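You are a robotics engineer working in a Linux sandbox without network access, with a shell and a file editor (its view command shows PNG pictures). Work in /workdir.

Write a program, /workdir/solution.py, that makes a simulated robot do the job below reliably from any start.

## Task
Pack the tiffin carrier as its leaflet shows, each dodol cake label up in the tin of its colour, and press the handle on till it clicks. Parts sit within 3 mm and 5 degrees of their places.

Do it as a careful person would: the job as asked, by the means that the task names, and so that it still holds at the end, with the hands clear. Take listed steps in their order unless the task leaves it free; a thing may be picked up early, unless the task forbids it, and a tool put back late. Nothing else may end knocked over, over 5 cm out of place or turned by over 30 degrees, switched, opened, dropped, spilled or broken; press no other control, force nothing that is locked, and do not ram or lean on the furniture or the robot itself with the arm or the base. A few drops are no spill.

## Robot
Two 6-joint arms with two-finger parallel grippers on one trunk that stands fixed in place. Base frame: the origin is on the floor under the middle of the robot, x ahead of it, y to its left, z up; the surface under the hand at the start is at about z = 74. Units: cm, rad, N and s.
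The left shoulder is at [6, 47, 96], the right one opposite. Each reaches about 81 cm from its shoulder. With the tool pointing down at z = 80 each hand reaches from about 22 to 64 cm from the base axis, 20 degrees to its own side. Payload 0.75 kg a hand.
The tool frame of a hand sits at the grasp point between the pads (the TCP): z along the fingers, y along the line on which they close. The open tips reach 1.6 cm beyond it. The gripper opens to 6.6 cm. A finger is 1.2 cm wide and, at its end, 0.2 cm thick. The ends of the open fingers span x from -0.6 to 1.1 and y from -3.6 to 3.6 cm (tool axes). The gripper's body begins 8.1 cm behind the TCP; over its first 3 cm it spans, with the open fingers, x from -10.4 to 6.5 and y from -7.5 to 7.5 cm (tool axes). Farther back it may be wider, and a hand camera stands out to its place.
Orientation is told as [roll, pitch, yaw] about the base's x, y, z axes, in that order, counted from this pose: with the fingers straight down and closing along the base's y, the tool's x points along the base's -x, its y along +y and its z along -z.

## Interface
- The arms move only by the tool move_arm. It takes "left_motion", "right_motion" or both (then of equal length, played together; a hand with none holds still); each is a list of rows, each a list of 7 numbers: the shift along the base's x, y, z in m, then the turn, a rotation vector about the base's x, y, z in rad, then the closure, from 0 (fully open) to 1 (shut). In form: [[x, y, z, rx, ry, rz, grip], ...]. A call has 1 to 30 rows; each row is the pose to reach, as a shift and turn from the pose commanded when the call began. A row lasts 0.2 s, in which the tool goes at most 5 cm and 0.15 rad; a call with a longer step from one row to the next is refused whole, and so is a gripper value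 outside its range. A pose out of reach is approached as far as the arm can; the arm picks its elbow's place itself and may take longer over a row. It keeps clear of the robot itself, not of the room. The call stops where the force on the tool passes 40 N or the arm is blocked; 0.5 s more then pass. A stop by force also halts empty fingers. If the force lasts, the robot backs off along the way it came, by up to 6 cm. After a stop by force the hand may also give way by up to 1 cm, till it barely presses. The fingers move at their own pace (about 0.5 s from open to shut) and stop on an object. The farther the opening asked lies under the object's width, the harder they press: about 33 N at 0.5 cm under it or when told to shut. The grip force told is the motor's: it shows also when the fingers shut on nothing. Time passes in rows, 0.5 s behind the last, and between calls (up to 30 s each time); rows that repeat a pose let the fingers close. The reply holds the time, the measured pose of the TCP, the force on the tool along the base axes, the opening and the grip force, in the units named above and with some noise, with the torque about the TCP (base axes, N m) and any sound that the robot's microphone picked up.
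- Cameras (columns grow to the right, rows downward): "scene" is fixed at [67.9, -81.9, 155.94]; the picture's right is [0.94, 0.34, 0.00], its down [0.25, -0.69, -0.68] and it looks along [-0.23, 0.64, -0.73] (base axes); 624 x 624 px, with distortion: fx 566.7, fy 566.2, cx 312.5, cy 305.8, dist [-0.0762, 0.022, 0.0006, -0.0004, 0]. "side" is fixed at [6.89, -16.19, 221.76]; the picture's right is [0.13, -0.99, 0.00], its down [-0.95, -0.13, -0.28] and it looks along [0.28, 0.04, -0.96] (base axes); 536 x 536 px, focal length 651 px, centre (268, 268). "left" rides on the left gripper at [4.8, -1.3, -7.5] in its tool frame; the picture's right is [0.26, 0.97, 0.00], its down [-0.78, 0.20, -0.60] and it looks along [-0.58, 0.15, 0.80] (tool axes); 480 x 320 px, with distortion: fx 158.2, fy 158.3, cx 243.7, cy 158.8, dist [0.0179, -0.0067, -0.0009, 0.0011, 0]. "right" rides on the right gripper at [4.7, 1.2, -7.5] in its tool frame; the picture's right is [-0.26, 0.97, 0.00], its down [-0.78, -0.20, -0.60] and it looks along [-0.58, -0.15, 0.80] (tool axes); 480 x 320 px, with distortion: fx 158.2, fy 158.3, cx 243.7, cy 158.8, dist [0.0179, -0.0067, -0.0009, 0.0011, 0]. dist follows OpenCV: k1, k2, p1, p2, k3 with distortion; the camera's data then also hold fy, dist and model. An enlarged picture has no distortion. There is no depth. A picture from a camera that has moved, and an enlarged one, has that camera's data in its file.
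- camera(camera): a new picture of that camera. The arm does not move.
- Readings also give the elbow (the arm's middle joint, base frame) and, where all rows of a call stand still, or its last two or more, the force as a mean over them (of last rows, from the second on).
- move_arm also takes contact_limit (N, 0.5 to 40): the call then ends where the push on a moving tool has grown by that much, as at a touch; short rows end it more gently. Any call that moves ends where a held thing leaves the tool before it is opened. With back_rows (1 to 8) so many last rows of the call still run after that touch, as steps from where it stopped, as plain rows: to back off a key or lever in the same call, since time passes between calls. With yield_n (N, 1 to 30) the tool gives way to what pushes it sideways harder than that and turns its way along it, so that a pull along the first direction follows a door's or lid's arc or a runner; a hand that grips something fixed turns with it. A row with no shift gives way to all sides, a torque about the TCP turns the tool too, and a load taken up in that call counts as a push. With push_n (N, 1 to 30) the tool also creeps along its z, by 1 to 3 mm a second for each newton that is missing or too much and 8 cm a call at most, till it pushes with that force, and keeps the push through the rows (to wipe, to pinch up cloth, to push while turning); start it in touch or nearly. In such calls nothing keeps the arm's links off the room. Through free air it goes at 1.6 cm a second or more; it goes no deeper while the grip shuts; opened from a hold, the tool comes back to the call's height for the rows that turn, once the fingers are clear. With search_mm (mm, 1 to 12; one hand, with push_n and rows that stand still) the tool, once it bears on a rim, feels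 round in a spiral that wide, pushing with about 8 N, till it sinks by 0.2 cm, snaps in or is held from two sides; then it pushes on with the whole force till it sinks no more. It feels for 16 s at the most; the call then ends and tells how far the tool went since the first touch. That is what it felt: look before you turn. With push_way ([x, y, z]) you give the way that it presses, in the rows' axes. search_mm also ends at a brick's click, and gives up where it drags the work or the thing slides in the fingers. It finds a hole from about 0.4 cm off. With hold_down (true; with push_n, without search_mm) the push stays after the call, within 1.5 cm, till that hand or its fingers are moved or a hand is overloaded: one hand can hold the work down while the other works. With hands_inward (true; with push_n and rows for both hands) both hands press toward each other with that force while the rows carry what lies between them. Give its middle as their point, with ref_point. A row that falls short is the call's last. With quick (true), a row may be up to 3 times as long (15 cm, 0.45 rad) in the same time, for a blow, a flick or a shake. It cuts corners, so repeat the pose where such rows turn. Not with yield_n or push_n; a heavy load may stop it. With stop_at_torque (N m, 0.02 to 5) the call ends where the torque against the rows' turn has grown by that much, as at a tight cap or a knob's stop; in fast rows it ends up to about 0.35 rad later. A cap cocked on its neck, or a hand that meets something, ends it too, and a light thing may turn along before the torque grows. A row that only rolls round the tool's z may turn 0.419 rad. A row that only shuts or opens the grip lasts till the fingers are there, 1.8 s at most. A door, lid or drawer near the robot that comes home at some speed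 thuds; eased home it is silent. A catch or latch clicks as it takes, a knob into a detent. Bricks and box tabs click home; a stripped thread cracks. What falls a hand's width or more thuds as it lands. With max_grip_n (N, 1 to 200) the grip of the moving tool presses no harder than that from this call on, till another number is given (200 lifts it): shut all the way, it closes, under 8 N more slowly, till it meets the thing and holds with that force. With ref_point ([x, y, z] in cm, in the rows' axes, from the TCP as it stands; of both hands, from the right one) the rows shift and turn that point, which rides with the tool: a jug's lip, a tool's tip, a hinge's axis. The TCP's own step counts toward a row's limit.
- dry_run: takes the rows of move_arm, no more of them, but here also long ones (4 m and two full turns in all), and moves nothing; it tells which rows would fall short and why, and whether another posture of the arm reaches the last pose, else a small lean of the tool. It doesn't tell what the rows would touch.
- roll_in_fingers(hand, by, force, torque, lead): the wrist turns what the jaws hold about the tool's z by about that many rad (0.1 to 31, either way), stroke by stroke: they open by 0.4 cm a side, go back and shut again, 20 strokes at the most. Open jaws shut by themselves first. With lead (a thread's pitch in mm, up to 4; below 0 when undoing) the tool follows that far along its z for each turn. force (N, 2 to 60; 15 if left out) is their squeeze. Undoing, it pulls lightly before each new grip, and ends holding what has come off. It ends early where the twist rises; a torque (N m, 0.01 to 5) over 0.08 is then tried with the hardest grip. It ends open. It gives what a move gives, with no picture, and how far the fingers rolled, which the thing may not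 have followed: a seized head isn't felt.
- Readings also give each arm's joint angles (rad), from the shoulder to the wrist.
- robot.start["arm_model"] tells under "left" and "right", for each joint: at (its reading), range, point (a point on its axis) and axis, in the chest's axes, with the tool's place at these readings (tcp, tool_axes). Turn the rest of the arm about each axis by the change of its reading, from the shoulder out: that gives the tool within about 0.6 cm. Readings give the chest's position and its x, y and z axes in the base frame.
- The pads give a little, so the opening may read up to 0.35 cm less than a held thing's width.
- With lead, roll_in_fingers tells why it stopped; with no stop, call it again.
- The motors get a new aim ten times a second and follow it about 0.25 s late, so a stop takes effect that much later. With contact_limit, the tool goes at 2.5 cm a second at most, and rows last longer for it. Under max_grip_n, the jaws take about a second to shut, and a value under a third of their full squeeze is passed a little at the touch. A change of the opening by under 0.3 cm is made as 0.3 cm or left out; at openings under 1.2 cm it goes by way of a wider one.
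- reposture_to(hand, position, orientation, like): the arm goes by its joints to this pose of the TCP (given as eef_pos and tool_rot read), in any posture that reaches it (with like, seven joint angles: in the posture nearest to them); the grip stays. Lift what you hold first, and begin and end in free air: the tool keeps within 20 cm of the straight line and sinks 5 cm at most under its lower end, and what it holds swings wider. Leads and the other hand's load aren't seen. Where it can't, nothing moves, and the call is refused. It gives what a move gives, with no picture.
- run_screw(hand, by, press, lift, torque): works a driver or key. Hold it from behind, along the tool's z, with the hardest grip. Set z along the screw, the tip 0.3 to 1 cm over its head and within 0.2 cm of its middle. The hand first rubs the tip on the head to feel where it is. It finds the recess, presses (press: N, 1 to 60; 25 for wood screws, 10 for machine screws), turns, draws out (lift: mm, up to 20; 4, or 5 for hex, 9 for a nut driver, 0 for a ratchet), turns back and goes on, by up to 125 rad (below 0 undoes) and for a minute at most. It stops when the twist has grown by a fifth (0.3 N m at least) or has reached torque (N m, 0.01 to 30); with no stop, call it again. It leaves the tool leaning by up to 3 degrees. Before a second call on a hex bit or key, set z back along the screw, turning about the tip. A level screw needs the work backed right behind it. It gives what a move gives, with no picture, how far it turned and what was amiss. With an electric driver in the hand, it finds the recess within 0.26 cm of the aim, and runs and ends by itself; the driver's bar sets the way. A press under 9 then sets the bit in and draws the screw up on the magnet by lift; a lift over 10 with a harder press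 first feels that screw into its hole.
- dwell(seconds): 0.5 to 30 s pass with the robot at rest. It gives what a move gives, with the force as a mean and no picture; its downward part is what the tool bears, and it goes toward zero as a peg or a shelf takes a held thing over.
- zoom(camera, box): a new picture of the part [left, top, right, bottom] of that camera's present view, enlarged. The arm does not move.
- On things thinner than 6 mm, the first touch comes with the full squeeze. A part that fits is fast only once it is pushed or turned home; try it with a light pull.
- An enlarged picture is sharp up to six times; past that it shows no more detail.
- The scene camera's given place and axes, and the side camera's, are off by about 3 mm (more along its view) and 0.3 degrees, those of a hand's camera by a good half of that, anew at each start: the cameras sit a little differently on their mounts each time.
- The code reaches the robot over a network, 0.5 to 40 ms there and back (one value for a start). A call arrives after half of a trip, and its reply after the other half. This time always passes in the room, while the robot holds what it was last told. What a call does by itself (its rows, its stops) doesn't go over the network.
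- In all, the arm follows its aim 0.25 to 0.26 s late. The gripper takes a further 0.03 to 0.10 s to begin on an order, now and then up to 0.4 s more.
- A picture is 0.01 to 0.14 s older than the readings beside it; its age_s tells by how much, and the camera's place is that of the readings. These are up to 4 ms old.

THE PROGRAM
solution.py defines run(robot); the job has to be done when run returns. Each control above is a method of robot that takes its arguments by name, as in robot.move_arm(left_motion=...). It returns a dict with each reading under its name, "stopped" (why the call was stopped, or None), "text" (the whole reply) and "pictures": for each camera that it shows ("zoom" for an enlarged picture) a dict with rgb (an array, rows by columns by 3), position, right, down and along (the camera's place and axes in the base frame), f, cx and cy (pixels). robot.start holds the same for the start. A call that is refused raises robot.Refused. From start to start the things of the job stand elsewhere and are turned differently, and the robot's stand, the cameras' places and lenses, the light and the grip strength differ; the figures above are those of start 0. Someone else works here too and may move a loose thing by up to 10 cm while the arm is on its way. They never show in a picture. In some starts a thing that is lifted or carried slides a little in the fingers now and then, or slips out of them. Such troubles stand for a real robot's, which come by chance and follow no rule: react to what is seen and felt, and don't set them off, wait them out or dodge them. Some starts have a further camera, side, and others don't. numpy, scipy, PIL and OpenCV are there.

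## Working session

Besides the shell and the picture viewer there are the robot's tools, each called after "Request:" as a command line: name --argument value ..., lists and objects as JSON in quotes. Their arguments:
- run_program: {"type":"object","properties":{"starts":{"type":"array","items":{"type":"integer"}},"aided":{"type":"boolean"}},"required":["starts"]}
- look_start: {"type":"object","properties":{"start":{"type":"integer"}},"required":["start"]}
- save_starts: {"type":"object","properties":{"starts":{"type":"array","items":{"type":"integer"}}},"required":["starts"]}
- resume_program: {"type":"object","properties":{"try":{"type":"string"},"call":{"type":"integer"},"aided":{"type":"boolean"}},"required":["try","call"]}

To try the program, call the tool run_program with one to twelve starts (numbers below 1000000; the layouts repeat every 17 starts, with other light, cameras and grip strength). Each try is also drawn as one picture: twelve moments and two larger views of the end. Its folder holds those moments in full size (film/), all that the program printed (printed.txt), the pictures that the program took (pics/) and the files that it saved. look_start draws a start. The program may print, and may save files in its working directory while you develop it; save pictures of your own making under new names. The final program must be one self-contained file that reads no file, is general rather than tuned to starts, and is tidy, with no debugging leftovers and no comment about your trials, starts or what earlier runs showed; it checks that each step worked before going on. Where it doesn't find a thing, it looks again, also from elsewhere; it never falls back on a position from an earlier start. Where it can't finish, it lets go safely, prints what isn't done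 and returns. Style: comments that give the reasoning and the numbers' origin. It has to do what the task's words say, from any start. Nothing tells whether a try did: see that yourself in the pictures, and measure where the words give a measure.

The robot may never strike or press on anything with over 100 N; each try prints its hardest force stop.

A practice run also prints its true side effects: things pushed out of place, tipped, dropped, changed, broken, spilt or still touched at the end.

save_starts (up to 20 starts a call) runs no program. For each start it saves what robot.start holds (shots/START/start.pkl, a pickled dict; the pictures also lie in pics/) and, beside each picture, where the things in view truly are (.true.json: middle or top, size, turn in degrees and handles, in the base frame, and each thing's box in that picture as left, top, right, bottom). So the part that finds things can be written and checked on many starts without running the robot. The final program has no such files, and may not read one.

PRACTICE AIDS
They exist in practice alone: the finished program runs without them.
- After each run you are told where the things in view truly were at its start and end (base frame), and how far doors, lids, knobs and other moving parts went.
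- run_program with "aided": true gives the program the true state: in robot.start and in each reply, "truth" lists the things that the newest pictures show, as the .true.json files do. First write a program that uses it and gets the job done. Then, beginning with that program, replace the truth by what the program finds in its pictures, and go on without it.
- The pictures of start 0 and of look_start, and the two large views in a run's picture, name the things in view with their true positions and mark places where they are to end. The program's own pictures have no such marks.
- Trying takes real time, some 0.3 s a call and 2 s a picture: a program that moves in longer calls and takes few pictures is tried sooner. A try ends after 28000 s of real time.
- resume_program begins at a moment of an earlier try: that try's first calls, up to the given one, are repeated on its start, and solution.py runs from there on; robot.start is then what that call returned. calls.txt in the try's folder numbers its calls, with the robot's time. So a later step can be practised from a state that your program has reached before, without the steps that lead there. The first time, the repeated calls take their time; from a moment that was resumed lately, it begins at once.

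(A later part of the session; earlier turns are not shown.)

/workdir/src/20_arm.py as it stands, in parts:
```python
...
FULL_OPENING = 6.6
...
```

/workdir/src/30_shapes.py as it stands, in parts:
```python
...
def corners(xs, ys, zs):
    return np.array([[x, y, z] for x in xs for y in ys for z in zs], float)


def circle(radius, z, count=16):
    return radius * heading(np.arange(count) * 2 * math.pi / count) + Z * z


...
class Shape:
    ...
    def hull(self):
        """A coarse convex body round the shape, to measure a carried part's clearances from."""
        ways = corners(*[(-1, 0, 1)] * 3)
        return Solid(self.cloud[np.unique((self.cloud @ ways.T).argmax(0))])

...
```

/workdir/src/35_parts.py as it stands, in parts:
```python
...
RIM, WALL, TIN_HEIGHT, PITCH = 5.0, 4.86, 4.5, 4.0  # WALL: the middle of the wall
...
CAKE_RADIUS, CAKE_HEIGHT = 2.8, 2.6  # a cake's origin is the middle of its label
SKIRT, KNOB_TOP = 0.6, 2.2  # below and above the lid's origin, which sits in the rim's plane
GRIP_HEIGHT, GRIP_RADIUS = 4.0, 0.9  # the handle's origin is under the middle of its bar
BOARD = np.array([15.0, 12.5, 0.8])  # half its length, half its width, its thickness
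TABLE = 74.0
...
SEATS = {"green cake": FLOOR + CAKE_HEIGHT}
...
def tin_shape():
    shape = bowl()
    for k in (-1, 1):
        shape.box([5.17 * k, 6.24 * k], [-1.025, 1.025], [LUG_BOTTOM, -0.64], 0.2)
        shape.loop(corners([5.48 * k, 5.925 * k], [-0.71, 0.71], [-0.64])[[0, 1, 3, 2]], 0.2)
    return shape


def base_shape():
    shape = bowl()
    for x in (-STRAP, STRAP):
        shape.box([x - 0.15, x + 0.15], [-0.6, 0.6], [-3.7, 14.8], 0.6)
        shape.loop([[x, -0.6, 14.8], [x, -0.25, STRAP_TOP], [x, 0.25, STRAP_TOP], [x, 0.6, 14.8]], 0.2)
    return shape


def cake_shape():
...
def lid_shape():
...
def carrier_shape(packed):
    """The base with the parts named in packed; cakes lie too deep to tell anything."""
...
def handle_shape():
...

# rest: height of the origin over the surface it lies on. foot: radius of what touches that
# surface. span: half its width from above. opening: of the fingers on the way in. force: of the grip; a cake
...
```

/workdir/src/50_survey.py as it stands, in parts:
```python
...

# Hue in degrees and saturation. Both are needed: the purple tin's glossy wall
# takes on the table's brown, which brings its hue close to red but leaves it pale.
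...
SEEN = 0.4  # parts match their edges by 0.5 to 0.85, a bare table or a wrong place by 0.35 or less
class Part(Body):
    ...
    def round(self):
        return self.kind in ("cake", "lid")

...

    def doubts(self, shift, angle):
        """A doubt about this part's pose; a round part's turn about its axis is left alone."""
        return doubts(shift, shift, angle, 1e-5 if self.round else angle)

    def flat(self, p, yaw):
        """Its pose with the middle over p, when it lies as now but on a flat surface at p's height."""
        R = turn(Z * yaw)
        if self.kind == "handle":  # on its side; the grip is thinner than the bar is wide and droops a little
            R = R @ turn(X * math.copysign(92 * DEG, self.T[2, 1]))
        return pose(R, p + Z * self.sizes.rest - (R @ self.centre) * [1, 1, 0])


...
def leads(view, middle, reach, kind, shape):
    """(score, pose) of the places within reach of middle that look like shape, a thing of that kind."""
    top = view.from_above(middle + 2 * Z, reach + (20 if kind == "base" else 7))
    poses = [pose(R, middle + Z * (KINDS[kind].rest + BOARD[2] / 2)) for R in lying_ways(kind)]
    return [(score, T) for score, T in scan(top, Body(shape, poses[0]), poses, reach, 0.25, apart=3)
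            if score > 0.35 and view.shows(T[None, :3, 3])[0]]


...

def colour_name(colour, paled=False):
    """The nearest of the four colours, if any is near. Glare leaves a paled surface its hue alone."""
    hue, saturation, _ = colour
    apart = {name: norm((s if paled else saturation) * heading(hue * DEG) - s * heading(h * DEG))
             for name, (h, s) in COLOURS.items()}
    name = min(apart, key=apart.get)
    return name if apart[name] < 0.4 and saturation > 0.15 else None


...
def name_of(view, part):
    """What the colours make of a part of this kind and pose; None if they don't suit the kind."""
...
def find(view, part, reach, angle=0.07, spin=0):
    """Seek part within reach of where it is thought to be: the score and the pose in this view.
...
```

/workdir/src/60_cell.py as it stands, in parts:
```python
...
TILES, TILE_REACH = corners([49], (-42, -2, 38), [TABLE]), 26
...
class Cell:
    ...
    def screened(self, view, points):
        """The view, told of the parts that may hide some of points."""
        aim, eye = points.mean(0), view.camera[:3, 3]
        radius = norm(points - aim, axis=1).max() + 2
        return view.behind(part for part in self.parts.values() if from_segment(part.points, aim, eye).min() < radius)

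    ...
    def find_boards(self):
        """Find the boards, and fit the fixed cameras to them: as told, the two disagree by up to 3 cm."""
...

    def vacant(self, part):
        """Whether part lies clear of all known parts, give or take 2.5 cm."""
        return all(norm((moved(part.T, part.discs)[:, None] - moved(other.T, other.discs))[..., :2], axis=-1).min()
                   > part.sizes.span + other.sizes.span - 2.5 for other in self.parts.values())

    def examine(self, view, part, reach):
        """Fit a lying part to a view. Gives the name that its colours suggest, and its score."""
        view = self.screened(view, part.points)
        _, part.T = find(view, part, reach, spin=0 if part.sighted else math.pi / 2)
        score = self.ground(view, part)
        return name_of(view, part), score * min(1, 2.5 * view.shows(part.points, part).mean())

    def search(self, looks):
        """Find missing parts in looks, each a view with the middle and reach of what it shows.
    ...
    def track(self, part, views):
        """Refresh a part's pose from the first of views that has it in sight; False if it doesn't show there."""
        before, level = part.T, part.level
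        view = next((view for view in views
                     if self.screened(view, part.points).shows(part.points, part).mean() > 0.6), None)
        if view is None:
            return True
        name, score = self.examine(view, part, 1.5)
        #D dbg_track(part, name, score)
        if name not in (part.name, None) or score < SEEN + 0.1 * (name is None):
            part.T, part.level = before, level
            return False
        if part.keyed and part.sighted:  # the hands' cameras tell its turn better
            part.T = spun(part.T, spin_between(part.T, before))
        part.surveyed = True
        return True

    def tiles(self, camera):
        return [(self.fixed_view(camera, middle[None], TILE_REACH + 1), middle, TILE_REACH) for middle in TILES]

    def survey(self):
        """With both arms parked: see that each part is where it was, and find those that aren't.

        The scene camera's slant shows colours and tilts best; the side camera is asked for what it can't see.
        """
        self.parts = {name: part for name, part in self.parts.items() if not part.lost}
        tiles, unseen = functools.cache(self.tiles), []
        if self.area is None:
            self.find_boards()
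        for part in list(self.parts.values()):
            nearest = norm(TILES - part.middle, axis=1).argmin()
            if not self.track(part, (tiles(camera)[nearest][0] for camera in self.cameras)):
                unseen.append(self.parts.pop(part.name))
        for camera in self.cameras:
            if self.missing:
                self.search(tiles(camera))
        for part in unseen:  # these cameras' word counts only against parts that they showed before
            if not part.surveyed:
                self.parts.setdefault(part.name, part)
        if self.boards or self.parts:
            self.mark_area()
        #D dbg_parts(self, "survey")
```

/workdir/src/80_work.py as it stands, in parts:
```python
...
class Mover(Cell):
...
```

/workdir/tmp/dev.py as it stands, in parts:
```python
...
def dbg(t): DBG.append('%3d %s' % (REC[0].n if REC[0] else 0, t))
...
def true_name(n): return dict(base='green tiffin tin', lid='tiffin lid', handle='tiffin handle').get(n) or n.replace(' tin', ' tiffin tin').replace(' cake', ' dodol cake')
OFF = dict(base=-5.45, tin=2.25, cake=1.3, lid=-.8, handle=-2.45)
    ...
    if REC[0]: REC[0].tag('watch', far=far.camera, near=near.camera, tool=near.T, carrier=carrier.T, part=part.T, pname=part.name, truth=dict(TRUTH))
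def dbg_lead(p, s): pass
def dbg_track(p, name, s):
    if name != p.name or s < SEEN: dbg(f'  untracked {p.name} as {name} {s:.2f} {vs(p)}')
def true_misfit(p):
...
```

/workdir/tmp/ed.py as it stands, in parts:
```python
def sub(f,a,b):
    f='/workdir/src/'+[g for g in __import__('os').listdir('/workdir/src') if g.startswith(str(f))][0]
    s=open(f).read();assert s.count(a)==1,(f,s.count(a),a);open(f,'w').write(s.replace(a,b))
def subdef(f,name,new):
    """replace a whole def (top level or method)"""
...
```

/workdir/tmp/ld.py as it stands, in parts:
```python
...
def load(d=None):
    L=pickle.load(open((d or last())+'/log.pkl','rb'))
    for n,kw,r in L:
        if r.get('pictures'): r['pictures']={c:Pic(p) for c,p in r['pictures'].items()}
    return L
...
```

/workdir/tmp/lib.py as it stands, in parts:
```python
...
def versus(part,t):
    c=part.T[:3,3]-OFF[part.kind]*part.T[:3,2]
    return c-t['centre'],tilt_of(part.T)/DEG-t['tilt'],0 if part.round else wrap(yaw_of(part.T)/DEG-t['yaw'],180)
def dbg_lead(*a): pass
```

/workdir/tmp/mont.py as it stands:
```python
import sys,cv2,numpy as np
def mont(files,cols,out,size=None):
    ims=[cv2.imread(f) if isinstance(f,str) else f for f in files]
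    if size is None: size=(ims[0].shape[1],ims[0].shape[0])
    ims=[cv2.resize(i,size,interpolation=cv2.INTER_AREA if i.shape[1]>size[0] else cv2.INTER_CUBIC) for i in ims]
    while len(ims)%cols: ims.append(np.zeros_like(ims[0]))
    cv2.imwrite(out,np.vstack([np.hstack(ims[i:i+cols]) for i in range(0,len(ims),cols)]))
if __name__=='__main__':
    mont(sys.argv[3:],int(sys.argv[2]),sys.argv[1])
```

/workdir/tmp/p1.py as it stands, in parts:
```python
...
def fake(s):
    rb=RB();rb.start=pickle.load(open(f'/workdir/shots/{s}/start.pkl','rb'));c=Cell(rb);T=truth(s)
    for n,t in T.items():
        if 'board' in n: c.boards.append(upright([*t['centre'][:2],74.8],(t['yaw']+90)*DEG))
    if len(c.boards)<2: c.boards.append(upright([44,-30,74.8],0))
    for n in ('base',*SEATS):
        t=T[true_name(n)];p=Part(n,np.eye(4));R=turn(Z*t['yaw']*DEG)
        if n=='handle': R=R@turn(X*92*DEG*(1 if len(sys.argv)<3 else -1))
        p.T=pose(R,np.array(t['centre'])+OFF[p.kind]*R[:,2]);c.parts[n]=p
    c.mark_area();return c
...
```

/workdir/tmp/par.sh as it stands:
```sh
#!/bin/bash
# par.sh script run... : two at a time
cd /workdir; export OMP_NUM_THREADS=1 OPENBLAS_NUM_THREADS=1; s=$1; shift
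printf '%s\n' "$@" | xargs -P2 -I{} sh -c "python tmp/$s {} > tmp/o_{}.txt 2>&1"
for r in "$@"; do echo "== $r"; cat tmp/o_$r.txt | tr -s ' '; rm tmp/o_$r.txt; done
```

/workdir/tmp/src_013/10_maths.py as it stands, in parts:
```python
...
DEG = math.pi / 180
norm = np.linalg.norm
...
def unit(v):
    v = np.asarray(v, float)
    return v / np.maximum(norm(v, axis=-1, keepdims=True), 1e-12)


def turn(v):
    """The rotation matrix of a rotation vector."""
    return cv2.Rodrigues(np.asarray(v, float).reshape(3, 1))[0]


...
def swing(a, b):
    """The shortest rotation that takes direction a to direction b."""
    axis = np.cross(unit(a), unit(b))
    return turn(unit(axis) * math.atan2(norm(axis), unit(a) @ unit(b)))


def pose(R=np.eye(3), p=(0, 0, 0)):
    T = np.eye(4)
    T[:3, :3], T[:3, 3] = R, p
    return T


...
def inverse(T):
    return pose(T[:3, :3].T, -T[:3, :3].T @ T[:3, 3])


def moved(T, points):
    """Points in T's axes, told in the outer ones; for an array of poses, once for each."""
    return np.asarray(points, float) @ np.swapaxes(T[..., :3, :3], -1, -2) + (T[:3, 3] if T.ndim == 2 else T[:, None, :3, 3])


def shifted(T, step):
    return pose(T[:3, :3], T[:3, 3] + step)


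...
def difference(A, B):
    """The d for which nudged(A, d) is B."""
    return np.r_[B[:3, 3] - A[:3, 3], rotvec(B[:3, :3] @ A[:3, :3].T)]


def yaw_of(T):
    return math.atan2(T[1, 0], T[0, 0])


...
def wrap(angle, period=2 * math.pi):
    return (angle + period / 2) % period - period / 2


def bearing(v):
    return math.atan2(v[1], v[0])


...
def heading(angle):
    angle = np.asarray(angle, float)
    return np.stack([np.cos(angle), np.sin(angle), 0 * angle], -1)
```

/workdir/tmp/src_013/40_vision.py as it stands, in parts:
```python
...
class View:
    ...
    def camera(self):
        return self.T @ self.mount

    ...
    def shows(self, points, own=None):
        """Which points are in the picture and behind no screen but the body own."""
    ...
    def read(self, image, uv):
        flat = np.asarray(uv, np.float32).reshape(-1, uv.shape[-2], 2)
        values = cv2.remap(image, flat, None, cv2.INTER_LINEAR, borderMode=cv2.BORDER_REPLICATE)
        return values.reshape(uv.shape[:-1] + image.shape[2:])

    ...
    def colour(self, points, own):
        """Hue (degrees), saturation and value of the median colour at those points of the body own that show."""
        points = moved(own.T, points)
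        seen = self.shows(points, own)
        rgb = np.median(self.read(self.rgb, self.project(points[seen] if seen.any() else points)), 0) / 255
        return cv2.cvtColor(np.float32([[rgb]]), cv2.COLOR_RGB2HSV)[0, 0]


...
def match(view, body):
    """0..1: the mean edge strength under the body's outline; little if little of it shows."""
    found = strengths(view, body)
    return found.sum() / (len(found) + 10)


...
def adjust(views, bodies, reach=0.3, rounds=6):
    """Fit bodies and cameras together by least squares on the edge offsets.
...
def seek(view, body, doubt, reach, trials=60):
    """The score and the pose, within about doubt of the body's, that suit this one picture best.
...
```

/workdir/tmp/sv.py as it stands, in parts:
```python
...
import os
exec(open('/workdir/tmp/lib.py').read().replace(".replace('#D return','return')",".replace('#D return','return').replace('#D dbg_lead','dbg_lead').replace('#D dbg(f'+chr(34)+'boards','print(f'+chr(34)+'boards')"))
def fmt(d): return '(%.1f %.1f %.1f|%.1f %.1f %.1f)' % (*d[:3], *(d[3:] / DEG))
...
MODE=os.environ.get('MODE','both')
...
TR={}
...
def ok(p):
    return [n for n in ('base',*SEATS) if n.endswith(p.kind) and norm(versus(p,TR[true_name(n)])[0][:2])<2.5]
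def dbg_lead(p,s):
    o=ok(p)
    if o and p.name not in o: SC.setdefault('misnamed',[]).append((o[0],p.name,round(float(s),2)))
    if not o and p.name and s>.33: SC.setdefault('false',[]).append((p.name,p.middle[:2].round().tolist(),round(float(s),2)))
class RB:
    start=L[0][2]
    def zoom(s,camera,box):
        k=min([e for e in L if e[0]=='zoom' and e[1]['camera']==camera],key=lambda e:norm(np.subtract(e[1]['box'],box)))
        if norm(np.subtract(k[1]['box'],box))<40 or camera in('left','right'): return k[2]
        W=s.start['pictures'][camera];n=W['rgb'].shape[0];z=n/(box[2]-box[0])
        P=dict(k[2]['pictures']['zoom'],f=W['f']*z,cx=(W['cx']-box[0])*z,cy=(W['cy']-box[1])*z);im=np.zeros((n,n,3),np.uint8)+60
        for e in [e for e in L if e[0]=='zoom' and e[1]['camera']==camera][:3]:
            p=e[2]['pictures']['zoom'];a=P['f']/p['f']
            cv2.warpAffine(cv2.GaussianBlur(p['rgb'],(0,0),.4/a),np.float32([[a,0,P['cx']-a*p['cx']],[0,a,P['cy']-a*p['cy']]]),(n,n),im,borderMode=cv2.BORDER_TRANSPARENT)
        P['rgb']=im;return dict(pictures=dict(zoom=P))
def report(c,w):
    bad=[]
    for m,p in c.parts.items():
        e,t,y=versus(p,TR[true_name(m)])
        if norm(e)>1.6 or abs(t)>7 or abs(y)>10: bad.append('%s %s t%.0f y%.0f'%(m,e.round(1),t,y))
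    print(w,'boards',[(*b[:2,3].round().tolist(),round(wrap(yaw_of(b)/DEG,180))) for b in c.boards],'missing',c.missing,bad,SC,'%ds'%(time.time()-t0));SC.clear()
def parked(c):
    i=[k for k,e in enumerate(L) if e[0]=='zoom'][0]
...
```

```bash
cd /workdir/tmp; cat > c5.py <<'E'
exec(open('/workdir/tmp/sv.py').read().split("if __name__")[0])
import io,contextlib
c=Mover(RB());parked(c)
with contextlib.redirect_stdout(io.StringIO()): c.find_boards()
rows=[]
def truepart(n):
    t=TR[true_name(n)];k=n.split()[-1];R=turn(Z*t['yaw']*DEG)
    if k=='handle': return None
    return Part(n,pose(R,np.array(t['centre'])+OFF[k]*R[:,2]))
P={n:truepart(n) for n in ('base',*SEATS) if n!='handle'}
for cam in c.cameras:
    T=c.tiles(cam)
    for n,p0 in P.items():
        p=copy.copy(p0);c.parts={m:q for m,q in P.items() if m!=n}
        v=T[norm(TILES-p.middle,axis=1).argmin()][0];name,s=c.examine(v,p,1.5);v=c.screened(v,p.points)
        eye=moved(inverse(p.T),v.camera[:3,3]);ang=math.degrees(math.acos(unit(eye)[2]));front=heading(bearing(eye)+np.linspace(-.9,.9,21))
        r=dict(run=sys.argv[1][-4:],cam=cam,n=n,name=name,s=s,ang=ang,shown=v.shows(p.points,p).mean(),err=versus(p,TR[true_name(n)]))
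        if p.keyed:
            r['wallshown']=v.shows(moved(p.T,RIM*front-1.2*Z),p).mean()
            r['c1']=v.colour(RIM*front-1.2*Z,p);r['c2']=v.colour(RIM*front-2.4*Z,p);r['in']=v.colour(-4.7*front-1.5*Z,p)
        if p.kind=='cake':
            r['c1']=v.colour(circle(2.,0),p);r['c2']=v.colour(CAKE_RADIUS*front-.7*Z,p);r['in']=v.colour(circle(1.1,0),p)
        rows.append(r)
pickle.dump(rows,open('/workdir/tmp/C_%s.pkl'%sys.argv[1][-4:],'wb'))
E
cd ..; tmp/par.sh c5.py $(cd runs; ls -d 016*) | grep -v ==; cat > tmp/c6.py <<'E'
from ld import *
R=[r for f in glob.glob('/workdir/tmp/C_*.pkl') for r in pickle.load(open(f,'rb'))]
h=lambda c:'%3.0f/%.2f/%.2f'%tuple(c)
for n in ('purple tin','red tin','yellow tin','base'):
    print(n)
    for r in sorted([r for r in R if r['n']==n and r['cam']=='side'],key=lambda r:r['ang']): print(' ',r['run'],'a%.0f s%.2f'%(r['ang'],r['s']),h(r['c1']),h(r['c2']),'in%.2f'%r['in'][1],r['name'])
for r in R:
    if r['name']!=r['n'] and (r['cam']=='scene' or 'cake' in r['n'] or r['n']=='lid') and r['s']>.3: print(r['run'],r['cam'],r['n'],r['name'],'s%.2f sh%.2f'%(r['s'],r['shown']),r.get('wallshown'),*[h(r[k]) for k in('c1','c2') if k in r])
for cam in('scene','side'):
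  for k in('base','tin','cake','lid'):
    Q=[r for r in R if r['cam']==cam and r['n'].endswith(k) and r['shown']>.6];E=np.array([[np.linalg.norm(r['err'][0][:2]),abs(r['err'][0][2]),abs(r['err'][1]),abs(r['err'][2])] for r in Q])
    print(cam,k,len(Q),'score',np.sort([r['s'] for r in Q])[:3],'med',np.median(E,0),'max',E.max(0),'in',max([r['in'][1] for r in Q if 'in' in r] or [0]))
E
cd tmp; python c6.py
```

```text
purple tin
  5008 a7 s0.69 359/0.19/0.38   6/0.22/0.40 in0.15 None
  5032 a7 s0.70 341/0.21/0.44 350/0.21/0.48 in0.22 purple tin
  5015 a11 s0.71   8/0.27/0.39   8/0.24/0.39 in0.18 None
  5003 a11 s0.70 356/0.26/0.58   6/0.30/0.57 in0.21 None
  5029 a12 s0.69  20/0.37/0.62  22/0.41/0.64 in0.22 red tin
  5020 a13 s0.71  17/0.30/0.66  24/0.34/0.71 in0.11 None
  5030 a14 s0.66 359/0.29/0.74  11/0.36/0.80 in0.19 None
  5026 a18 s0.76 332/0.23/0.49   3/0.25/0.58 in0.10 purple tin
  5033 a23 s0.72  13/0.29/0.35   2/0.26/0.29 in0.18 None
  5012 a25 s0.71 305/0.28/0.24 323/0.24/0.23 in0.13 purple tin
  5021 a33 s0.71 330/0.33/0.41 356/0.30/0.44 in0.14 purple tin
  5019 a33 s0.65 298/0.37/0.28 319/0.32/0.25 in0.19 purple tin
red tin
  5026 a9 s0.69  17/0.42/0.48  21/0.42/0.49 in0.10 red tin
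  5032 a11 s0.71  19/0.57/0.61  24/0.61/0.61 in0.25 red tin
  5029 a12 s0.72  25/0.53/0.73  26/0.54/0.75 in0.22 red tin
  5003 a14 s0.74  23/0.59/0.57  23/0.60/0.58 in0.22 red tin
  5020 a15 s0.75  21/0.57/0.73  25/0.54/0.75 in0.11 red tin
  5008 a20 s0.68  19/0.64/0.62  24/0.61/0.64 in0.17 red tin
  5030 a21 s0.71  16/0.70/0.77  22/0.63/0.76 in0.25 red tin
  5019 a22 s0.68  16/0.62/0.51  19/0.58/0.58 in0.20 red tin
  5015 a23 s0.69  16/0.69/0.57  20/0.65/0.56 in0.16 red tin
  5033 a24 s0.76  18/0.67/0.47  21/0.63/0.50 in0.19 red tin
  5012 a29 s0.78  15/0.66/0.47  18/0.63/0.46 in0.12 red tin
  5021 a29 s0.73  18/0.64/0.66  26/0.56/0.65 in0.19 red tin
yellow tin
  5020 a9 s0.65  36/0.48/0.80  36/0.46/0.78 in0.12 yellow tin
  5030 a11 s0.70  35/0.65/0.40  34/0.70/0.41 in0.26 yellow tin
  5008 a18 s0.65  35/0.61/0.58  37/0.61/0.56 in0.18 yellow tin
  5026 a19 s0.76  36/0.67/0.62  35/0.60/0.64 in0.11 yellow tin
  5032 a20 s0.75  33/0.76/0.64  33/0.74/0.61 in0.25 yellow tin
  5029 a20 s0.75  32/0.77/0.77  30/0.71/0.76 in0.21 yellow tin
  5003 a21 s0.75  36/0.74/0.65  35/0.68/0.65 in0.22 yellow tin
  5015 a28 s0.73  40/0.78/0.77  38/0.74/0.73 in0.17 yellow tin
  5033 a29 s0.75  36/0.79/0.55  34/0.73/0.51 in0.18 yellow tin
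  5021 a30 s0.68  42/0.77/0.58  40/0.73/0.49 in0.14 yellow tin
  5019 a33 s0.63  37/0.77/0.65  33/0.74/0.59 in0.20 yellow tin
  5012 a34 s0.72  40/0.81/0.48  38/0.76/0.45 in0.12 yellow tin
base
  5032 a3 s0.57  33/0.16/0.32  32/0.15/0.32 in0.18 None
  5008 a4 s0.54  41/0.11/0.33  39/0.10/0.30 in0.15 None
  5030 a11 s0.57  69/0.32/0.46  66/0.36/0.46 in0.23 base
  5003 a14 s0.56  95/0.44/0.41  83/0.42/0.39 in0.15 base
  5033 a15 s0.63  68/0.40/0.27  58/0.37/0.29 in0.17 base
  5026 a16 s0.60  95/0.44/0.36  85/0.40/0.36 in0.09 base
  5020 a16 s0.60  87/0.32/0.38  79/0.33/0.38 in0.12 base
  5029 a17 s0.52  76/0.45/0.36  67/0.40/0.36 in0.21 base
  5015 a17 s0.55  80/0.44/0.35  69/0.38/0.35 in0.17 base
  5012 a22 s0.54  88/0.43/0.25  72/0.39/0.24 in0.11 base
  5021 a22 s0.56  84/0.41/0.37  73/0.36/0.38 in0.18 base
  5019 a41 s0.59  97/0.50/0.27  82/0.49/0.23 in0.21 base
5003 scene yellow tin None s0.35 sh0.23 0.0 343/0.06/0.41 336/0.06/0.41
5033 scene purple tin None s0.38 sh0.33 0.19047619047619047 209/0.07/0.22 101/0.04/0.07
5015 scene base None s0.39 sh0.33 0.0  16/0.05/0.28   5/0.06/0.29
5008 scene purple tin red tin s0.70 sh1.00 1.0 347/0.38/0.21 354/0.39/0.21
scene base 7 score [0.55 0.55 0.56] med [0.37 0.05 0.   0.22] max [0.73 0.05 0.   0.51] in 0.32408708
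scene tin 24 score [0.63 0.65 0.68] med [0.35 0.05 0.   0.35] max [0.67 0.13 0.28 2.87] in 0.3310351
scene cake 39 score [0.31 0.32 0.33] med [0.47 0.   0.   0.  ] max [ 1.   0.3 14.5  0. ] in 0.29231793
scene lid 11 score [0.78 0.81 0.81] med [0.64 0.01 0.05 0.  ] max [1.07 0.14 0.44 0.  ] in 0
side base 12 score [0.52 0.54 0.54] med [0.38 0.05 0.   0.37] max [0.68 0.05 0.   1.75] in 0.23308676
side tin 36 score [0.63 0.65 0.65] med [0.3  0.05 0.   0.32] max [0.7  0.25 2.24 0.89] in 0.25940758
side cake 48 score [0.34 0.37 0.39] med [0.36 0.   0.   0.  ] max [ 0.91  0.31 14.97  0.  ] in 0.24305032
side lid 12 score [0.81 0.81 0.82] med [0.47 0.02 0.17 0.  ] max [0.95 0.05 1.11 0.  ] in 0
```

```bash
cd /workdir/tmp; grep -n "name_of\|\.floor(\|\.flat(\|footprint\|rest_on\|\.level\|\.ground(\|examine\|vacant" ../src/7*.py ../src/8*.py; sed -n '/def guesses/,/free = far/p' ../src/85_pack.py
```

```text
../src/70_plan.py:172:            if tip[2] < np.nan_to_num(self.cell.floor(tip[None], 0.3), nan=TABLE + BOARD[2]) - 0.15:
../src/70_plan.py:228:        Ts = upright(spots, yaws.ravel()) @ part.flat(np.zeros(3), 0)
../src/70_plan.py:229:        floors = self.cell.floor(moved(Ts, part.footprint), 0.9)
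../src/70_plan.py:368:        costs[np.isnan(self.cell.floor(self.grid[:, None] + circle(RIM, 0), 0.9))] = np.inf
../src/80_work.py:103:        part.doubt[2:5] = (0.05, 0.3 * DEG, 0.3 * DEG) if part.level else (0.3, 3 * DEG, 3 * DEG)
../src/80_work.py:133:        arm.load, arm.hold, part.level = part, inverse(grasp.held), False
../src/80_work.py:159:        off = moved(goal, part.footprint) - moved(arm.hold, part.footprint) @ R.T
../src/85_pack.py:276:        arm, handle.level = self.right, True
../src/85_pack.py:334:        if not any(part.kind == "handle" or name_of(view, part) == part.name for view in views):
../src/85_pack.py:372:        #D dbg(f"MOVE {move.name} {move.arm.hand} final={move.final} lean={math.acos(-(part.T@move.grasp.approach)[2,2])/DEG:.0f} level={part.level} {part.T[:3,3].round(1)} -> {move.goal[:3,3].round(1)} {vs(part)}")
    def guesses(self, far, near, part, steady):
        """Poses of the right tool and the part, pieced together from what each view shows by itself."""
        reach = 1.0 if steady else 2.0
        hold = inverse(near.T) @ find(near, part, reach)[1]
        aside = find(far, part, reach)[1][:3, 3]
        # The tool placed by the part as the left hand sees it, or by the carrier as the right one does.
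        by_part = shifted(near.T, aside - (near.T @ hold)[:3, 3])
        tool = self.carrier.T @ inverse(find(near, self.carrier, reach, 0.025 if steady else 0.04)[1]) @ near.T
        found = [(T, T @ hold) for T in (by_part, tool)]
        # Or by both: the part slid along the right hand's line of sight, and all swung about the top rim's
        # middle, which hardly changes that hand's picture, till the part is on the left hand's line of sight.
        hub = moved(self.carrier.T, Z * PITCH * sum(name.endswith("tin") for name in self.packed))
        lines = (tool @ near.mount)[:3, 3], (tool @ hold)[:3, 3], far.camera[:3, 3], aside
        for here, there in ((lines[1], aside), (crossing(*lines), crossing(*lines[2:], *lines[:2]))):
            R = swing(here - hub, there - hub)
            about = pose(R, hub - R @ hub)
            found.append((about @ tool, about @ pose((tool @ hold)[:3, :3], here)))
        return found

    def watch(self, part, first=False):
        """Fit the carrier, the part and both tools to a picture from each hand, and give these views."""
        left, right, carrier, reach = self.left, self.right, self.carrier, 3.5 if first else 1.0
        both = np.vstack([carrier.points, part.points])
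        far = self.screened(self.hand_view(left, both, reach, TOOL_DOUBT if first else STILL), both)
        top = both[norm(both - part.T[:3, 3], axis=1) < 9]
        steady = right.load and not first
        near = self.screened(self.hand_view(right, top, 1.5, TOOL_DOUBT / (2 if steady else 1)), top)
        far.screens.append((right.shape, near, 0.2))
        seen = find(far, carrier, reach, 0.04, math.pi / 2 * first)[1]
        if first and abs(spin_between(carrier.T, seen)) > 6 * DEG:  # more than the tool is ever off
            carrier.T = spun(carrier.T, spin_between(carrier.T, seen))
        carrier.prior, carrier.doubt = standing(carrier.T), doubts(0.3, 0.05, 0.5 * DEG, 2 * DEG)
        part.prior, part.doubt = part.T, part.doubts(0.6, 4 * DEG)
        if part.kind == "cake":  # it hangs within about 2 degrees of level, which is closer than its edges tell
            part.prior, part.doubt = upright(part.T[:3, 3], yaw_of(part.T)), part.doubts(0.6, 1.5 * DEG)
        free = far, near, carrier, part
```

```bash
cd /workdir/tmp; cp -r ../src src_016; cat > e1.py <<'E'
from ed import *
import re
f='/workdir/src/50_survey.py';s=open(f).read()
a=s.index('# Hue in degrees and saturation.');b=s.index('SEEN =')
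s=s[:a]+'''# Hue in degrees and saturation of the four colours, and of the wood that the tins' glossy walls mirror.
COLOURS = {"green": (105, 0.47), "yellow": (43, 0.78), "red": (7, 0.70), "purple": (285, 0.42)}
WOOD = (31, 0.35)
'''+s[b:]
open(f,'w').write(s)
subdef(50,'colour_name','''
def colour_costs(colour, blend):
    """For each of the four colours, by how many degrees it suits worse than the best.

    What is seen is a mix of the true colour with blend, so it is the way from blend that counts in
    the plane of hue and saturation; the less, the nearer to blend the colour is.
    """
    def away(hue, saturation):
        return saturation * heading(hue * DEG) - blend[1] * heading(blend[0] * DEG)

    seen = away(*colour[:2])
    angles = {name: abs(wrap(bearing(seen) - bearing(away(*pure)))) / DEG for name, pure in COLOURS.items()}
    return {name: (angle - min(angles.values())) * min(norm(seen) / 0.3, 1) for name, angle in angles.items()}
''')
subdef(50,'wooden','')
subdef(50,'name_of','''
def name_costs(view, part):
    """The names that the colours allow a part of this kind and pose, each with how ill it suits (degrees of hue)."""
    def at(points):
        return view.colour(points, part)

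    front = heading(bearing(moved(inverse(part.T), view.camera[:3, 3])) + np.linspace(-0.9, 0.9, 21))
    if part.keyed:
        wall = RIM * front - 1.2 * Z
        costs = colour_costs(at(wall) if view.shows(moved(part.T, wall), part).mean() > 0.3 else WOOD, WOOD)
        names = {"base" if colour == "green" else colour + " tin": cost for colour, cost in costs.items()}
        allowed = at(-4.7 * front - 0.8 * Z)[1] < 0.38  # it is white inside
    elif part.kind == "cake":  # glare may pale its top, so the side is asked as well
        colour = max(at(circle(2.0, 0)), at(CAKE_RADIUS * front - 0.7 * Z), key=lambda colour: colour[1])
        names = {colour + " cake": cost for colour, cost in colour_costs(colour, (0, 0)).items()}
        allowed = at(circle(1.1, 0))[1] < min(0.35, colour[1] - 0.1)  # its label is white
    elif part.kind == "lid":
        knob, disc = at(circle(0.5, 1.9)), at(circle(3.8, 0.3))
        names, allowed = {"lid": 0}, knob[2] < 0.8 * disc[2] and disc[1] < 0.3
    else:
        grip = at(np.outer(np.linspace(-3, 3, 13), X) + GRIP_HEIGHT * Z)
        steel = at(corners([-5.9, -5.5, 5.5, 5.9], [math.copysign(0.9, part.T[2, 1])], [0.3, 0.7, 1.1]))
        names, allowed = {"handle": 0}, abs(wrap(grip[0] - 22, 360)) < 20 and grip[1] > max(steel[1] + 0.1, 0.2)
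        #D dbg_handle(part, grip, steel)
    return {name: cost for name, cost in names.items() if allowed and cost < 45}


def best_names(evidence, names):
    """Share names out among things so that they suit best; None for a thing that another name suits nearly as well.

    The evidence on each thing is a list of name costs, one from each view of it.
    """
    def total(order):
        return sum(costs.get(name, 60) for name, views in zip(order, evidence) for costs in views)

    best, *others = sorted(itertools.permutations(names, len(evidence)), key=total)
    return [name if all(order[k] == name or total(order) > total(best) + 12 for order in others) else None
            for k, name in enumerate(best)]
''')
subdef(50,'rest_on','''
def rest_on(view, part, height, doubt, tilt):
    """Fit part to a view, given the height of its origin: that tells the distance better than its size."""
    eye = view.camera[:3, 3]
    part.T = shifted(part.T, (part.T[:3, 3] - eye) * (height - part.T[2, 3]) / (part.T[2, 3] - eye[2]))
    part.prior, part.doubt = part.T, part.doubts(2.0, 0.1)
    part.doubt[2:5] = doubt, tilt, tilt
    adjust([view], [part], 0.25, 5)
    return match(view, part), part.T
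''')
subdef(60,'floor','''
    def heights(self, points, grow=0.0):
        """The height of the surface under points, were the boards larger by grow all round."""
        height = np.full(points.shape[:-1], TABLE)
        for board in self.boards:
            height += BOARD[2] * (np.abs(moved(inverse(board), points)[..., :2]) < BOARD[:2] + grow).all(-1)
        return height

    def floor(self, points, margin):
        """The height of the surface under each set of points; NaN if a board's edge comes within margin."""
        low = self.heights(points, -margin).min(-1)
        return np.where(self.heights(points, margin).max(-1) > low, np.nan, low)
''')
subdef(60,'ground','''
    def settled(self, part, eye, grow):
        """The pose in which part comes to rest, if it is slid along the line of sight from eye.

        Each of its points asks for some lift to clear the surface. Of all planes over these
        lifts, it takes the one that is lowest at its centre of mass: a face of their convex hull.
        """
        T = part.T
        for _ in range(4):
            points, middle = moved(T, part.shape.cloud), moved(T, part.centre)
            faces = ConvexHull(np.c_[(points - middle)[:, :2], self.heights(points, grow) - points[:, 2]]).equations
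            faces = faces[faces[:, 2] > 0.8]
            faces = faces / faces[:, 2:3]
            mass = moved(T, Z * part.sizes.mass) - middle
            face = faces[(faces[:, :2] @ mass[:2] + faces[:, 3]).argmax()]
            T = pose(swing(Z, face[:3]), middle - face[3] * (eye - middle) / (eye - middle)[2]) @ shifted(T, -middle)
        return T

    def ground(self, view, part):
        """Fit a lying part to a view, and give its score.

        A board's edge may prop it. Its place by that edge is known to 4 mm, which may leave two ways
        to lie; the picture decides between them, and may overrule both if it is clearly against them.
        """
        free, eye, fits = part.T, view.camera[:3, 3], []
        for grow in (-0.4, 0.4):
            part.T = free
            part.T = self.settled(part, eye, grow)
            if norm(difference(free, part.T)[3:]) > 4 * DEG:
                part.T = seek(view, part, part.doubts(0.1, 0.02), 1.2, 8)[1]
                part.T = self.settled(part, eye, grow)
            fits.append(rest_on(view, part, part.T[2, 3], 0.05, 0.005))
        part.T = free
        score, T = rest_on(view, part, free[2, 3] + (self.heights(part.points) - part.points[:, 2]).max(), 0.3, 0.1)
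        fits.append((score - 0.08, T))
        score, part.T = max(fits, key=lambda fit: fit[0])
        level = part.flat(part.middle * [1, 1, 0] + Z * self.heights(part.middle, 0.4), yaw_of(part.T))
        part.level = norm(difference(level, part.T)[3:]) < 2 * DEG
        return score
''')
subdef(60,'vacant','''
    def vacant(self, part):
        return not any(part.overlaps(other) for other in self.parts.values())
''')
sub(50,'''    def doubts(self, shift, angle):''','''    def overlaps(self, other):
        """Whether two parts would lie more than 2.5 cm into each other."""
        apart = moved(self.T, self.discs)[:, None] - moved(other.T, other.discs)
        return norm(apart[..., :2], axis=-1).min() < self.sizes.span + other.sizes.span - 2.5

    def doubts(self, shift, angle):''')
subdef(60,'examine','''
    def examine(self, view, part, reach):
        """Fit a lying part to a view. Gives its score, and the names that its colours allow with their costs."""
        view = self.screened(view, part.points)
        _, part.T = find(view, part, reach, spin=0 if part.sighted else math.pi / 2)
        score = self.ground(view, part)
        return score * min(1, 2.5 * view.shows(part.points, part).mean()), name_costs(view, part)
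''')
subdef(60,'search','''
    def candidates(self, kind, looks):
        """(score, part, name costs) for the places in looks that may hold a part of this kind, the best first."""
        shape, found = carrier_shape(self.packed) if kind == "base" else KINDS[kind].shape, []
        for view, middle, reach in looks:
            leading = [Part(kind, T) for _, T in leads(view, middle, reach, kind, shape.plain if kind == "tin" else shape)]
            for part in [part for part in leading if self.vacant(part)][:6]:
                part.shape = shape
                score, costs = self.examine(view, part, 1.0)
                misses = sum(k == kind and norm((p - part.middle)[:2]) < 3 for k, p in self.misses)
                #D dbg_lead(part, score, costs, view)
                found.append((score - 0.1 * misses, part, costs))
        return sorted(found, key=lambda lead: -lead[0])

    def search(self, looks):
        """Find missing parts in looks, each a view with the middle and reach of what it shows.

        Large things come first: their edges mimic the small ones, and are screened off once known.
        """
        for kind in ("base", "tin", "lid", "cake", "handle"):
            names, things = [name for name in self.missing if name.endswith(kind)], {}
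            for score, part, costs in self.candidates(kind, looks) if names else ():
                if score > KINDS[kind].least and costs.keys() & names and self.vacant(part):
                    same = next((thing for thing in things if thing.overlaps(part)), part)
                    things.setdefault(same, []).append(costs)
            for part, name in zip(things, best_names(list(things.values())[:len(names)], names)):
                if name:
                    part.name, self.parts[name] = name, part
''')
sub(60,'''        name, score = self.examine(view, part, 1.5)
        #D dbg_track(part, name, score)
        if name not in (part.name, None) or score < SEEN + 0.1 * (name is None):''','''        score, costs = self.examine(view, part, 1.5)
        #D dbg_track(part, costs, score)
        if (costs and part.name not in costs) or score < part.sizes.least + 0.1 * (not costs):''')
sub(60,'''        for camera in self.cameras:
            if self.missing:
                self.search(tiles(camera))
''','''        if self.missing:
            self.search([look for camera in self.cameras for look in tiles(camera)])
''')
sub(85,'name_of(view, part) == part.name','part.name in name_costs(view, part)')
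f='/workdir/src/35_parts.py';s=open(f).read()
a=s.index('# rest: height')
s=s[:a]+'''# rest: height of the origin over the surface it lies on. foot: radius of what touches that surface.
# span: half its width from above. mass: its centre of mass on its z axis. least: the score that tells
# it from other things. opening: of the fingers on the way in. force: of the grip; a cake dents from 7 N on.
Kind = namedtuple("Kind", "shape rest foot span mass least opening force")
KINDS = {
    "base": Kind(base_shape(), TIN_HEIGHT, 4.9, RIM, -1.0, 0.4, 2.8, 200),
    "tin": Kind(tin_shape(), TIN_HEIGHT, 4.9, RIM, -2.7, 0.5, 2.8, 200),
    "cake": Kind(cake_shape(), CAKE_HEIGHT, CAKE_RADIUS, CAKE_RADIUS, -1.3, 0.4, FULL_OPENING, 4.5),
    "lid": Kind(lid_shape(), SKIRT, 4.7, 5.1, 0.2, 0.5, 4.5, 200),
    "handle": Kind(handle_shape(), 1.0, 6.7, 3.0, 2.0, 0.4, 3.4, 200),
}


'''
open(f,'w').write(s)
s=open('dev.py').read()
s=s.replace('def dbg_lead(p, s): pass','def dbg_lead(*a): pass\ndef dbg_handle(*a): pass').replace("if name != p.name or s < SEEN:","if p.name not in name or s < p.sizes.least:")
open('dev.py','w').write(s)
s=open('sv.py').read()
a=s.index('def dbg_lead');b=s.index('class RB')
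s=s[:a]+'''LE=[]
def dbg_lead(p,s,costs,view):
    o=ok(p);z=view.camera[2,3];cam='side' if z>190 else 'scene' if z>125 else 'hand'
    LE.append(dict(run=sys.argv[1][-4:],kind=p.kind,true=o and o[0],score=s,costs=costs,cam=cam,T=p.T,err=o and versus(p,TR[true_name(o[0])]),tt=o and TR[true_name(o[0])]['tilt'],shown=view.shows(p.points,p).mean(),h=H.pop() if p.kind=='handle' else 0))
H=[]
def dbg_handle(p,g,s): H.append((g,s))
'''+s[b:]
s=s.replace("replace('#D dbg(f'+chr(34)+'boards','print(f'+chr(34)+'boards')","replace('#D dbg_handle','dbg_handle')").replace("'boards',[(*b[:2,3].round().tolist(),round(wrap(yaw_of(b)/DEG,180))) for b in c.boards]","len(c.boards)").replace("norm(e)>1.6 or abs(t)>7","norm(e)>1.3 or abs(t)>3")
s+="    pickle.dump(LE,open('/workdir/tmp/LE_%s_%s.pkl'%(MODE,sys.argv[1][-4:]),'wb'))\n"
open('sv.py','w').write(s)
E
python e1.py; cd ..;  tmp/par.sh sv.py $(cd runs; ls -d 016*) | paste - -
```

```text
== 016_start5003	survey 2 missing [] [] {} 44s
== 016_start5008	survey 2 missing [] [] {} 53s
== 016_start5012	survey 2 missing [] ['yellow cake [ 0.5 0.2 -0.1] t-3 y0'] {} 41s
== 016_start5015	survey 2 missing [] ['red cake [ 0.7 0.2 -0.1] t-3 y0'] {} 47s
== 016_start5019	survey 2 missing [] ['yellow cake [-0.4 -0.1 -0.1] t-5 y0'] {} 48s
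== 016_start5020	survey 2 missing [] [] {} 61s
== 016_start5021	survey 2 missing [] [] {} 38s
== 016_start5026	survey 2 missing [] ['purple tin [ 0.3 0.3 -0.2] t7 y0'] {} 59s
== 016_start5029	survey 2 missing [] [] {} 63s
== 016_start5030	survey 2 missing [] ['purple cake [-0.3 -0.2 -0.2] t-4 y0', 'handle [-0.2 -0.3 -0.2] t7 y1'] {} 46s
== 016_start5032	survey 2 missing [] ['yellow tin [-0. -0.1 -0.2] t6 y0'] {} 77s
== 016_start5033	survey 2 missing [] ['green cake [ 0.1 -0.5 -0.3] t12 y0'] {} 53s
```

```bash
cd /workdir/tmp; cat > le.py <<'E'
from ld import *
R=[r for f in glob.glob('/workdir/tmp/LE_%s_*.pkl'%sys.argv[1]) for r in pickle.load(open(f,'rb'))]
for k in('base','tin','lid','cake','handle'):
  for cam in('scene','side','hand'):
    Q=[r for r in R if r['kind']==k and r['cam']==cam]
    if not Q: continue
    print(k,cam,'true',np.sort([r['score'] for r in Q if r['true'] and r['shown']>.6])[:4],'false',np.sort([r['score'] for r in Q if not r['true'] and any(n.endswith(k) for n in r['costs'])])[-4:])
for r in sorted(R,key=lambda r:(r['run'],r['kind'])):
    if r['true'] and r['score']>.4 and (abs(r['err'][1])>3 or abs(r['err'][2])>5 or r['true'] not in r['costs'] or r['costs'][r['true']]>10): print(r['run'],r['cam'],r['true'],'s%.2f sh%.2f'%(r['score'],r['shown']),'tt',r['tt'],'dt%.0f dy%.0f'%r['err'][1:],{n:round(float(c)) for n,c in r['costs'].items()})
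E
python le.py both
```

```text
base scene true [0.47 0.51 0.53 0.55] false [0.41 0.41 0.52 0.57]
base side true [0.54 0.54 0.55 0.55] false [0.32 0.33 0.33 0.39]
tin scene true [0.5  0.59 0.62 0.62] false [0.42 0.43 0.43 0.44]
tin side true [0.6  0.62 0.63 0.63] false [0.43 0.44 0.46 0.48]
lid scene true [0.77 0.81 0.82 0.83] false []
lid side true [0.8  0.81 0.81 0.82] false [0.3]
cake scene true [0.34 0.37 0.39 0.41] false [0.13]
cake side true [0.41 0.41 0.44 0.46] false []
handle scene true [0.36 0.37 0.43 0.47] false [0.38 0.39 0.39 0.39]
handle side true [0.35 0.35 0.37 0.38] false [0.4  0.4  0.41 0.41]
5003 scene purple tin s0.50 sh0.70 tt 0 dt0 dy-58 {'purple tin': 0}
5008 scene base s0.47 sh1.00 tt 0 dt0 dy-3 {'base': 20, 'purple tin': 0}
5008 scene green cake s0.57 sh1.00 tt 13 dt-3 dy0 {'green cake': 19, 'yellow cake': 0, 'red cake': 36}
5008 scene handle s0.47 sh1.00 tt 92 dt2 dy-1 {}
5008 scene yellow tin s0.59 sh1.00 tt 0 dt6 dy1 {'yellow tin': 0, 'red tin': 31}
5012 side yellow cake s0.56 sh1.00 tt 12 dt-3 dy0 {'yellow cake': 0, 'red cake': 36}
5012 side yellow cake s0.56 sh1.00 tt 12 dt-3 dy0 {'yellow cake': 0, 'red cake': 36}
5015 side red cake s0.57 sh1.00 tt 13 dt-3 dy0 {'yellow cake': 36, 'red cake': 0}
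5019 scene yellow cake s0.56 sh1.00 tt 16 dt-5 dy0 {'yellow cake': 0, 'red cake': 36}
5019 scene yellow cake s0.58 sh1.00 tt 16 dt-5 dy0 {'yellow cake': 0, 'red cake': 36}
5019 scene yellow cake s0.50 sh1.00 tt 16 dt-5 dy0 {'yellow cake': 0, 'red cake': 31}
5021 scene base s0.53 sh1.00 tt 0 dt0 dy-9 {'base': 0}
5021 scene red cake s0.47 sh1.00 tt 12 dt-3 dy0 {'yellow cake': 30, 'red cake': 0}
5021 scene yellow cake s0.44 sh1.00 tt 18 dt-6 dy0 {'yellow cake': 0, 'red cake': 36}
5026 side purple tin s0.69 sh1.00 tt 0 dt7 dy0 {'purple tin': 0}
5030 side purple cake s0.53 sh1.00 tt 14 dt-4 dy0 {'purple cake': 0}
5030 side handle s0.63 sh1.00 tt 92 dt7 dy1 {'handle': 0}
5030 side handle s0.64 sh0.65 tt 92 dt7 dy1 {'handle': 0}
5032 side base s0.56 sh1.00 tt 0 dt0 dy1 {'base': 23, 'purple tin': 0}
5032 side red cake s0.56 sh1.00 tt 13 dt-3 dy0 {'yellow cake': 31, 'red cake': 0}
5032 side yellow tin s0.68 sh1.00 tt 0 dt6 dy0 {'yellow tin': 0, 'red tin': 42}
5033 scene green cake s0.41 sh1.00 tt 0 dt12 dy0 {'green cake': 0}
```

```bash
cd /workdir/tmp; cat > le2.py <<'E'
from ld import *
R=[r for f in glob.glob('/workdir/tmp/LE_%s_*.pkl'%sys.argv[1]) for r in pickle.load(open(f,'rb'))]
h=lambda c:'%3.0f/%.2f/%.2f'%tuple(c)
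for r in R:
    if r['kind']=='base' and not r['true'] and r['score']>.45: print(r['run'],r['cam'],'%.2f sh%.2f'%(r['score'],r['shown']),r['T'][:3,3],{n:round(float(c)) for n,c in r['costs'].items()})
for run in sorted({r['run'] for r in R}):
  o=[]
  for cam in('scene','side','hand'):
    for t in (True,False):
        Q=[r for r in R if r['kind']=='handle' and r['cam']==cam and r['run']==run and bool(r['true'])==t and (t or r['costs'])]
        if Q: r=max(Q,key=lambda r:r['score']);o.append('%s%s %.2f %s %s'%(cam[:2],'+' if t else '-',r['score'],h(r['h'][0]),h(r['h'][1])[4:]))
  print(run,' | '.join(o))
E
python le2.py both
```

```text
5015 side 0.51 sh0.87 [59.01 15.21 79.3 ] {'red tin': 0}
5015 side 0.47 sh1.00 [58.98 15.33 79.3 ] {'yellow tin': 33, 'red tin': 0}
5033 side 0.46 sh1.00 [55.09 35.32 79.3 ] {'yellow tin': 0}
5033 side 0.54 sh0.59 [37.51 34.2  79.3 ] {'red tin': 0}
5033 scene 0.50 sh1.00 [37.44 34.18 79.31] {'yellow tin': 30, 'red tin': 0}
5021 side 0.55 sh0.62 [34.61 44.17 79.3 ] {'yellow tin': 35, 'red tin': 0}
5012 side 0.47 sh0.71 [42.17 33.48 79.3 ] {'red tin': 0}
5012 side 0.47 sh0.87 [46.81 15.96 79.31] {'purple tin': 0}
5012 side 0.49 sh1.00 [42.07 33.41 79.31] {'yellow tin': 41, 'red tin': 0}
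5012 side 0.46 sh1.00 [46.8  15.96 79.31] {'purple tin': 0}
5030 side 0.47 sh0.79 [39.23 16.34 79.31] {'red tin': 40, 'purple tin': 0}
5030 side 0.49 sh1.00 [67.56 26.24 78.51] {'yellow tin': 0, 'red tin': 41}
5026 side 0.47 sh1.00 [46.33 39.49 79.31] {'yellow tin': 0}
5003 scene 0.46 sh1.00 [38.47 15.52 79.3 ] {'purple tin': 0}
5003 scene 0.49 sh1.00 [32.6  31.89 79.3 ] {'yellow tin': 14, 'red tin': 0}
5003 scene 0.47 sh1.00 [47.6  37.21 79.3 ] {'yellow tin': 0, 'red tin': 40}
5003 scene 0.49 sh0.57 [38.35 15.4  79.72] {'purple tin': 0}
5032 scene 0.50 sh0.84 [58.39 14.87 79.3 ] {'red tin': 0}
5032 side 0.45 sh0.82 [58.35 14.87 79.31] {'yellow tin': 29, 'red tin': 0}
5020 scene 0.45 sh1.00 [37.91 15.22 79.31] {'purple tin': 0}
5020 scene 0.46 sh1.00 [32.32 31.66 79.87] {'yellow tin': 16, 'red tin': 0}
5020 scene 0.57 sh0.72 [37.96 15.24 79.31] {'base': 39, 'red tin': 30, 'purple tin': 0}
5020 scene 0.52 sh1.00 [47.2  36.7  79.85] {'base': 28, 'red tin': 44, 'purple tin': 0}
5029 side 0.48 sh1.00 [42.11 32.62 79.3 ] {'red tin': 0}
5029 scene 0.50 sh1.00 [42.07 32.63 79.31] {'yellow tin': 8, 'red tin': 0}
5008 scene 0.45 sh1.00 [38.9  37.42 79.31] {'yellow tin': 32, 'red tin': 0}
5003 sc+ 0.57  25/0.52/0.45 0.24/0.57 | sc- 0.34  20/0.49/0.42 0.16/0.57 | si+ 0.60  22/0.57/0.47 0.10/0.80 | si- 0.40  28/0.35/0.44 0.10/0.85
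5008 sc+ 0.60  23/0.43/0.64 0.00/1.00 | sc- 0.39  34/0.73/0.32 0.62/0.28
5012 si+ 0.68  20/0.43/0.51 0.07/0.79 | si- 0.41  21/0.53/0.32 0.03/0.55
5015 si+ 0.66  22/0.40/0.61 0.02/1.00 | si- 0.40  30/0.46/0.52 0.32/0.56
5019 sc+ 0.56  21/0.53/0.51 0.08/0.86 | sc- 0.39  30/0.42/0.85 0.30/0.46
5020 sc+ 0.70  22/0.45/0.59 0.02/0.79
5021 sc+ 0.61  21/0.44/0.62 0.03/0.87 | sc- 0.38  23/0.51/0.44 0.03/0.95
5026 si+ 0.55  27/0.50/0.50 0.02/0.61 | si- 0.41  20/0.54/0.33 0.06/0.71
5029 sc+ 0.55  21/0.42/0.63 0.01/0.97 | si+ 0.56  24/0.53/0.53 0.16/0.62 | si- 0.34  33/0.44/0.63 0.29/0.27
5030 sc+ 0.49  19/0.50/0.41 0.09/0.63 | sc- 0.29  37/0.23/0.55 0.12/0.71 | si+ 0.64  24/0.61/0.70 0.06/0.97
5032 sc+ 0.56  21/0.51/0.56 0.09/0.83 | sc- 0.24  32/0.45/0.31 0.30/0.47 | si+ 0.65  23/0.50/0.57 0.01/0.95 | si- 0.33  34/0.66/0.75 0.33/0.48
5033 sc+ 0.61  21/0.46/0.50 0.12/0.83 | sc- 0.36  22/0.56/0.33 0.08/0.73 | si- 0.40  40/0.41/0.28 0.19/0.35
```

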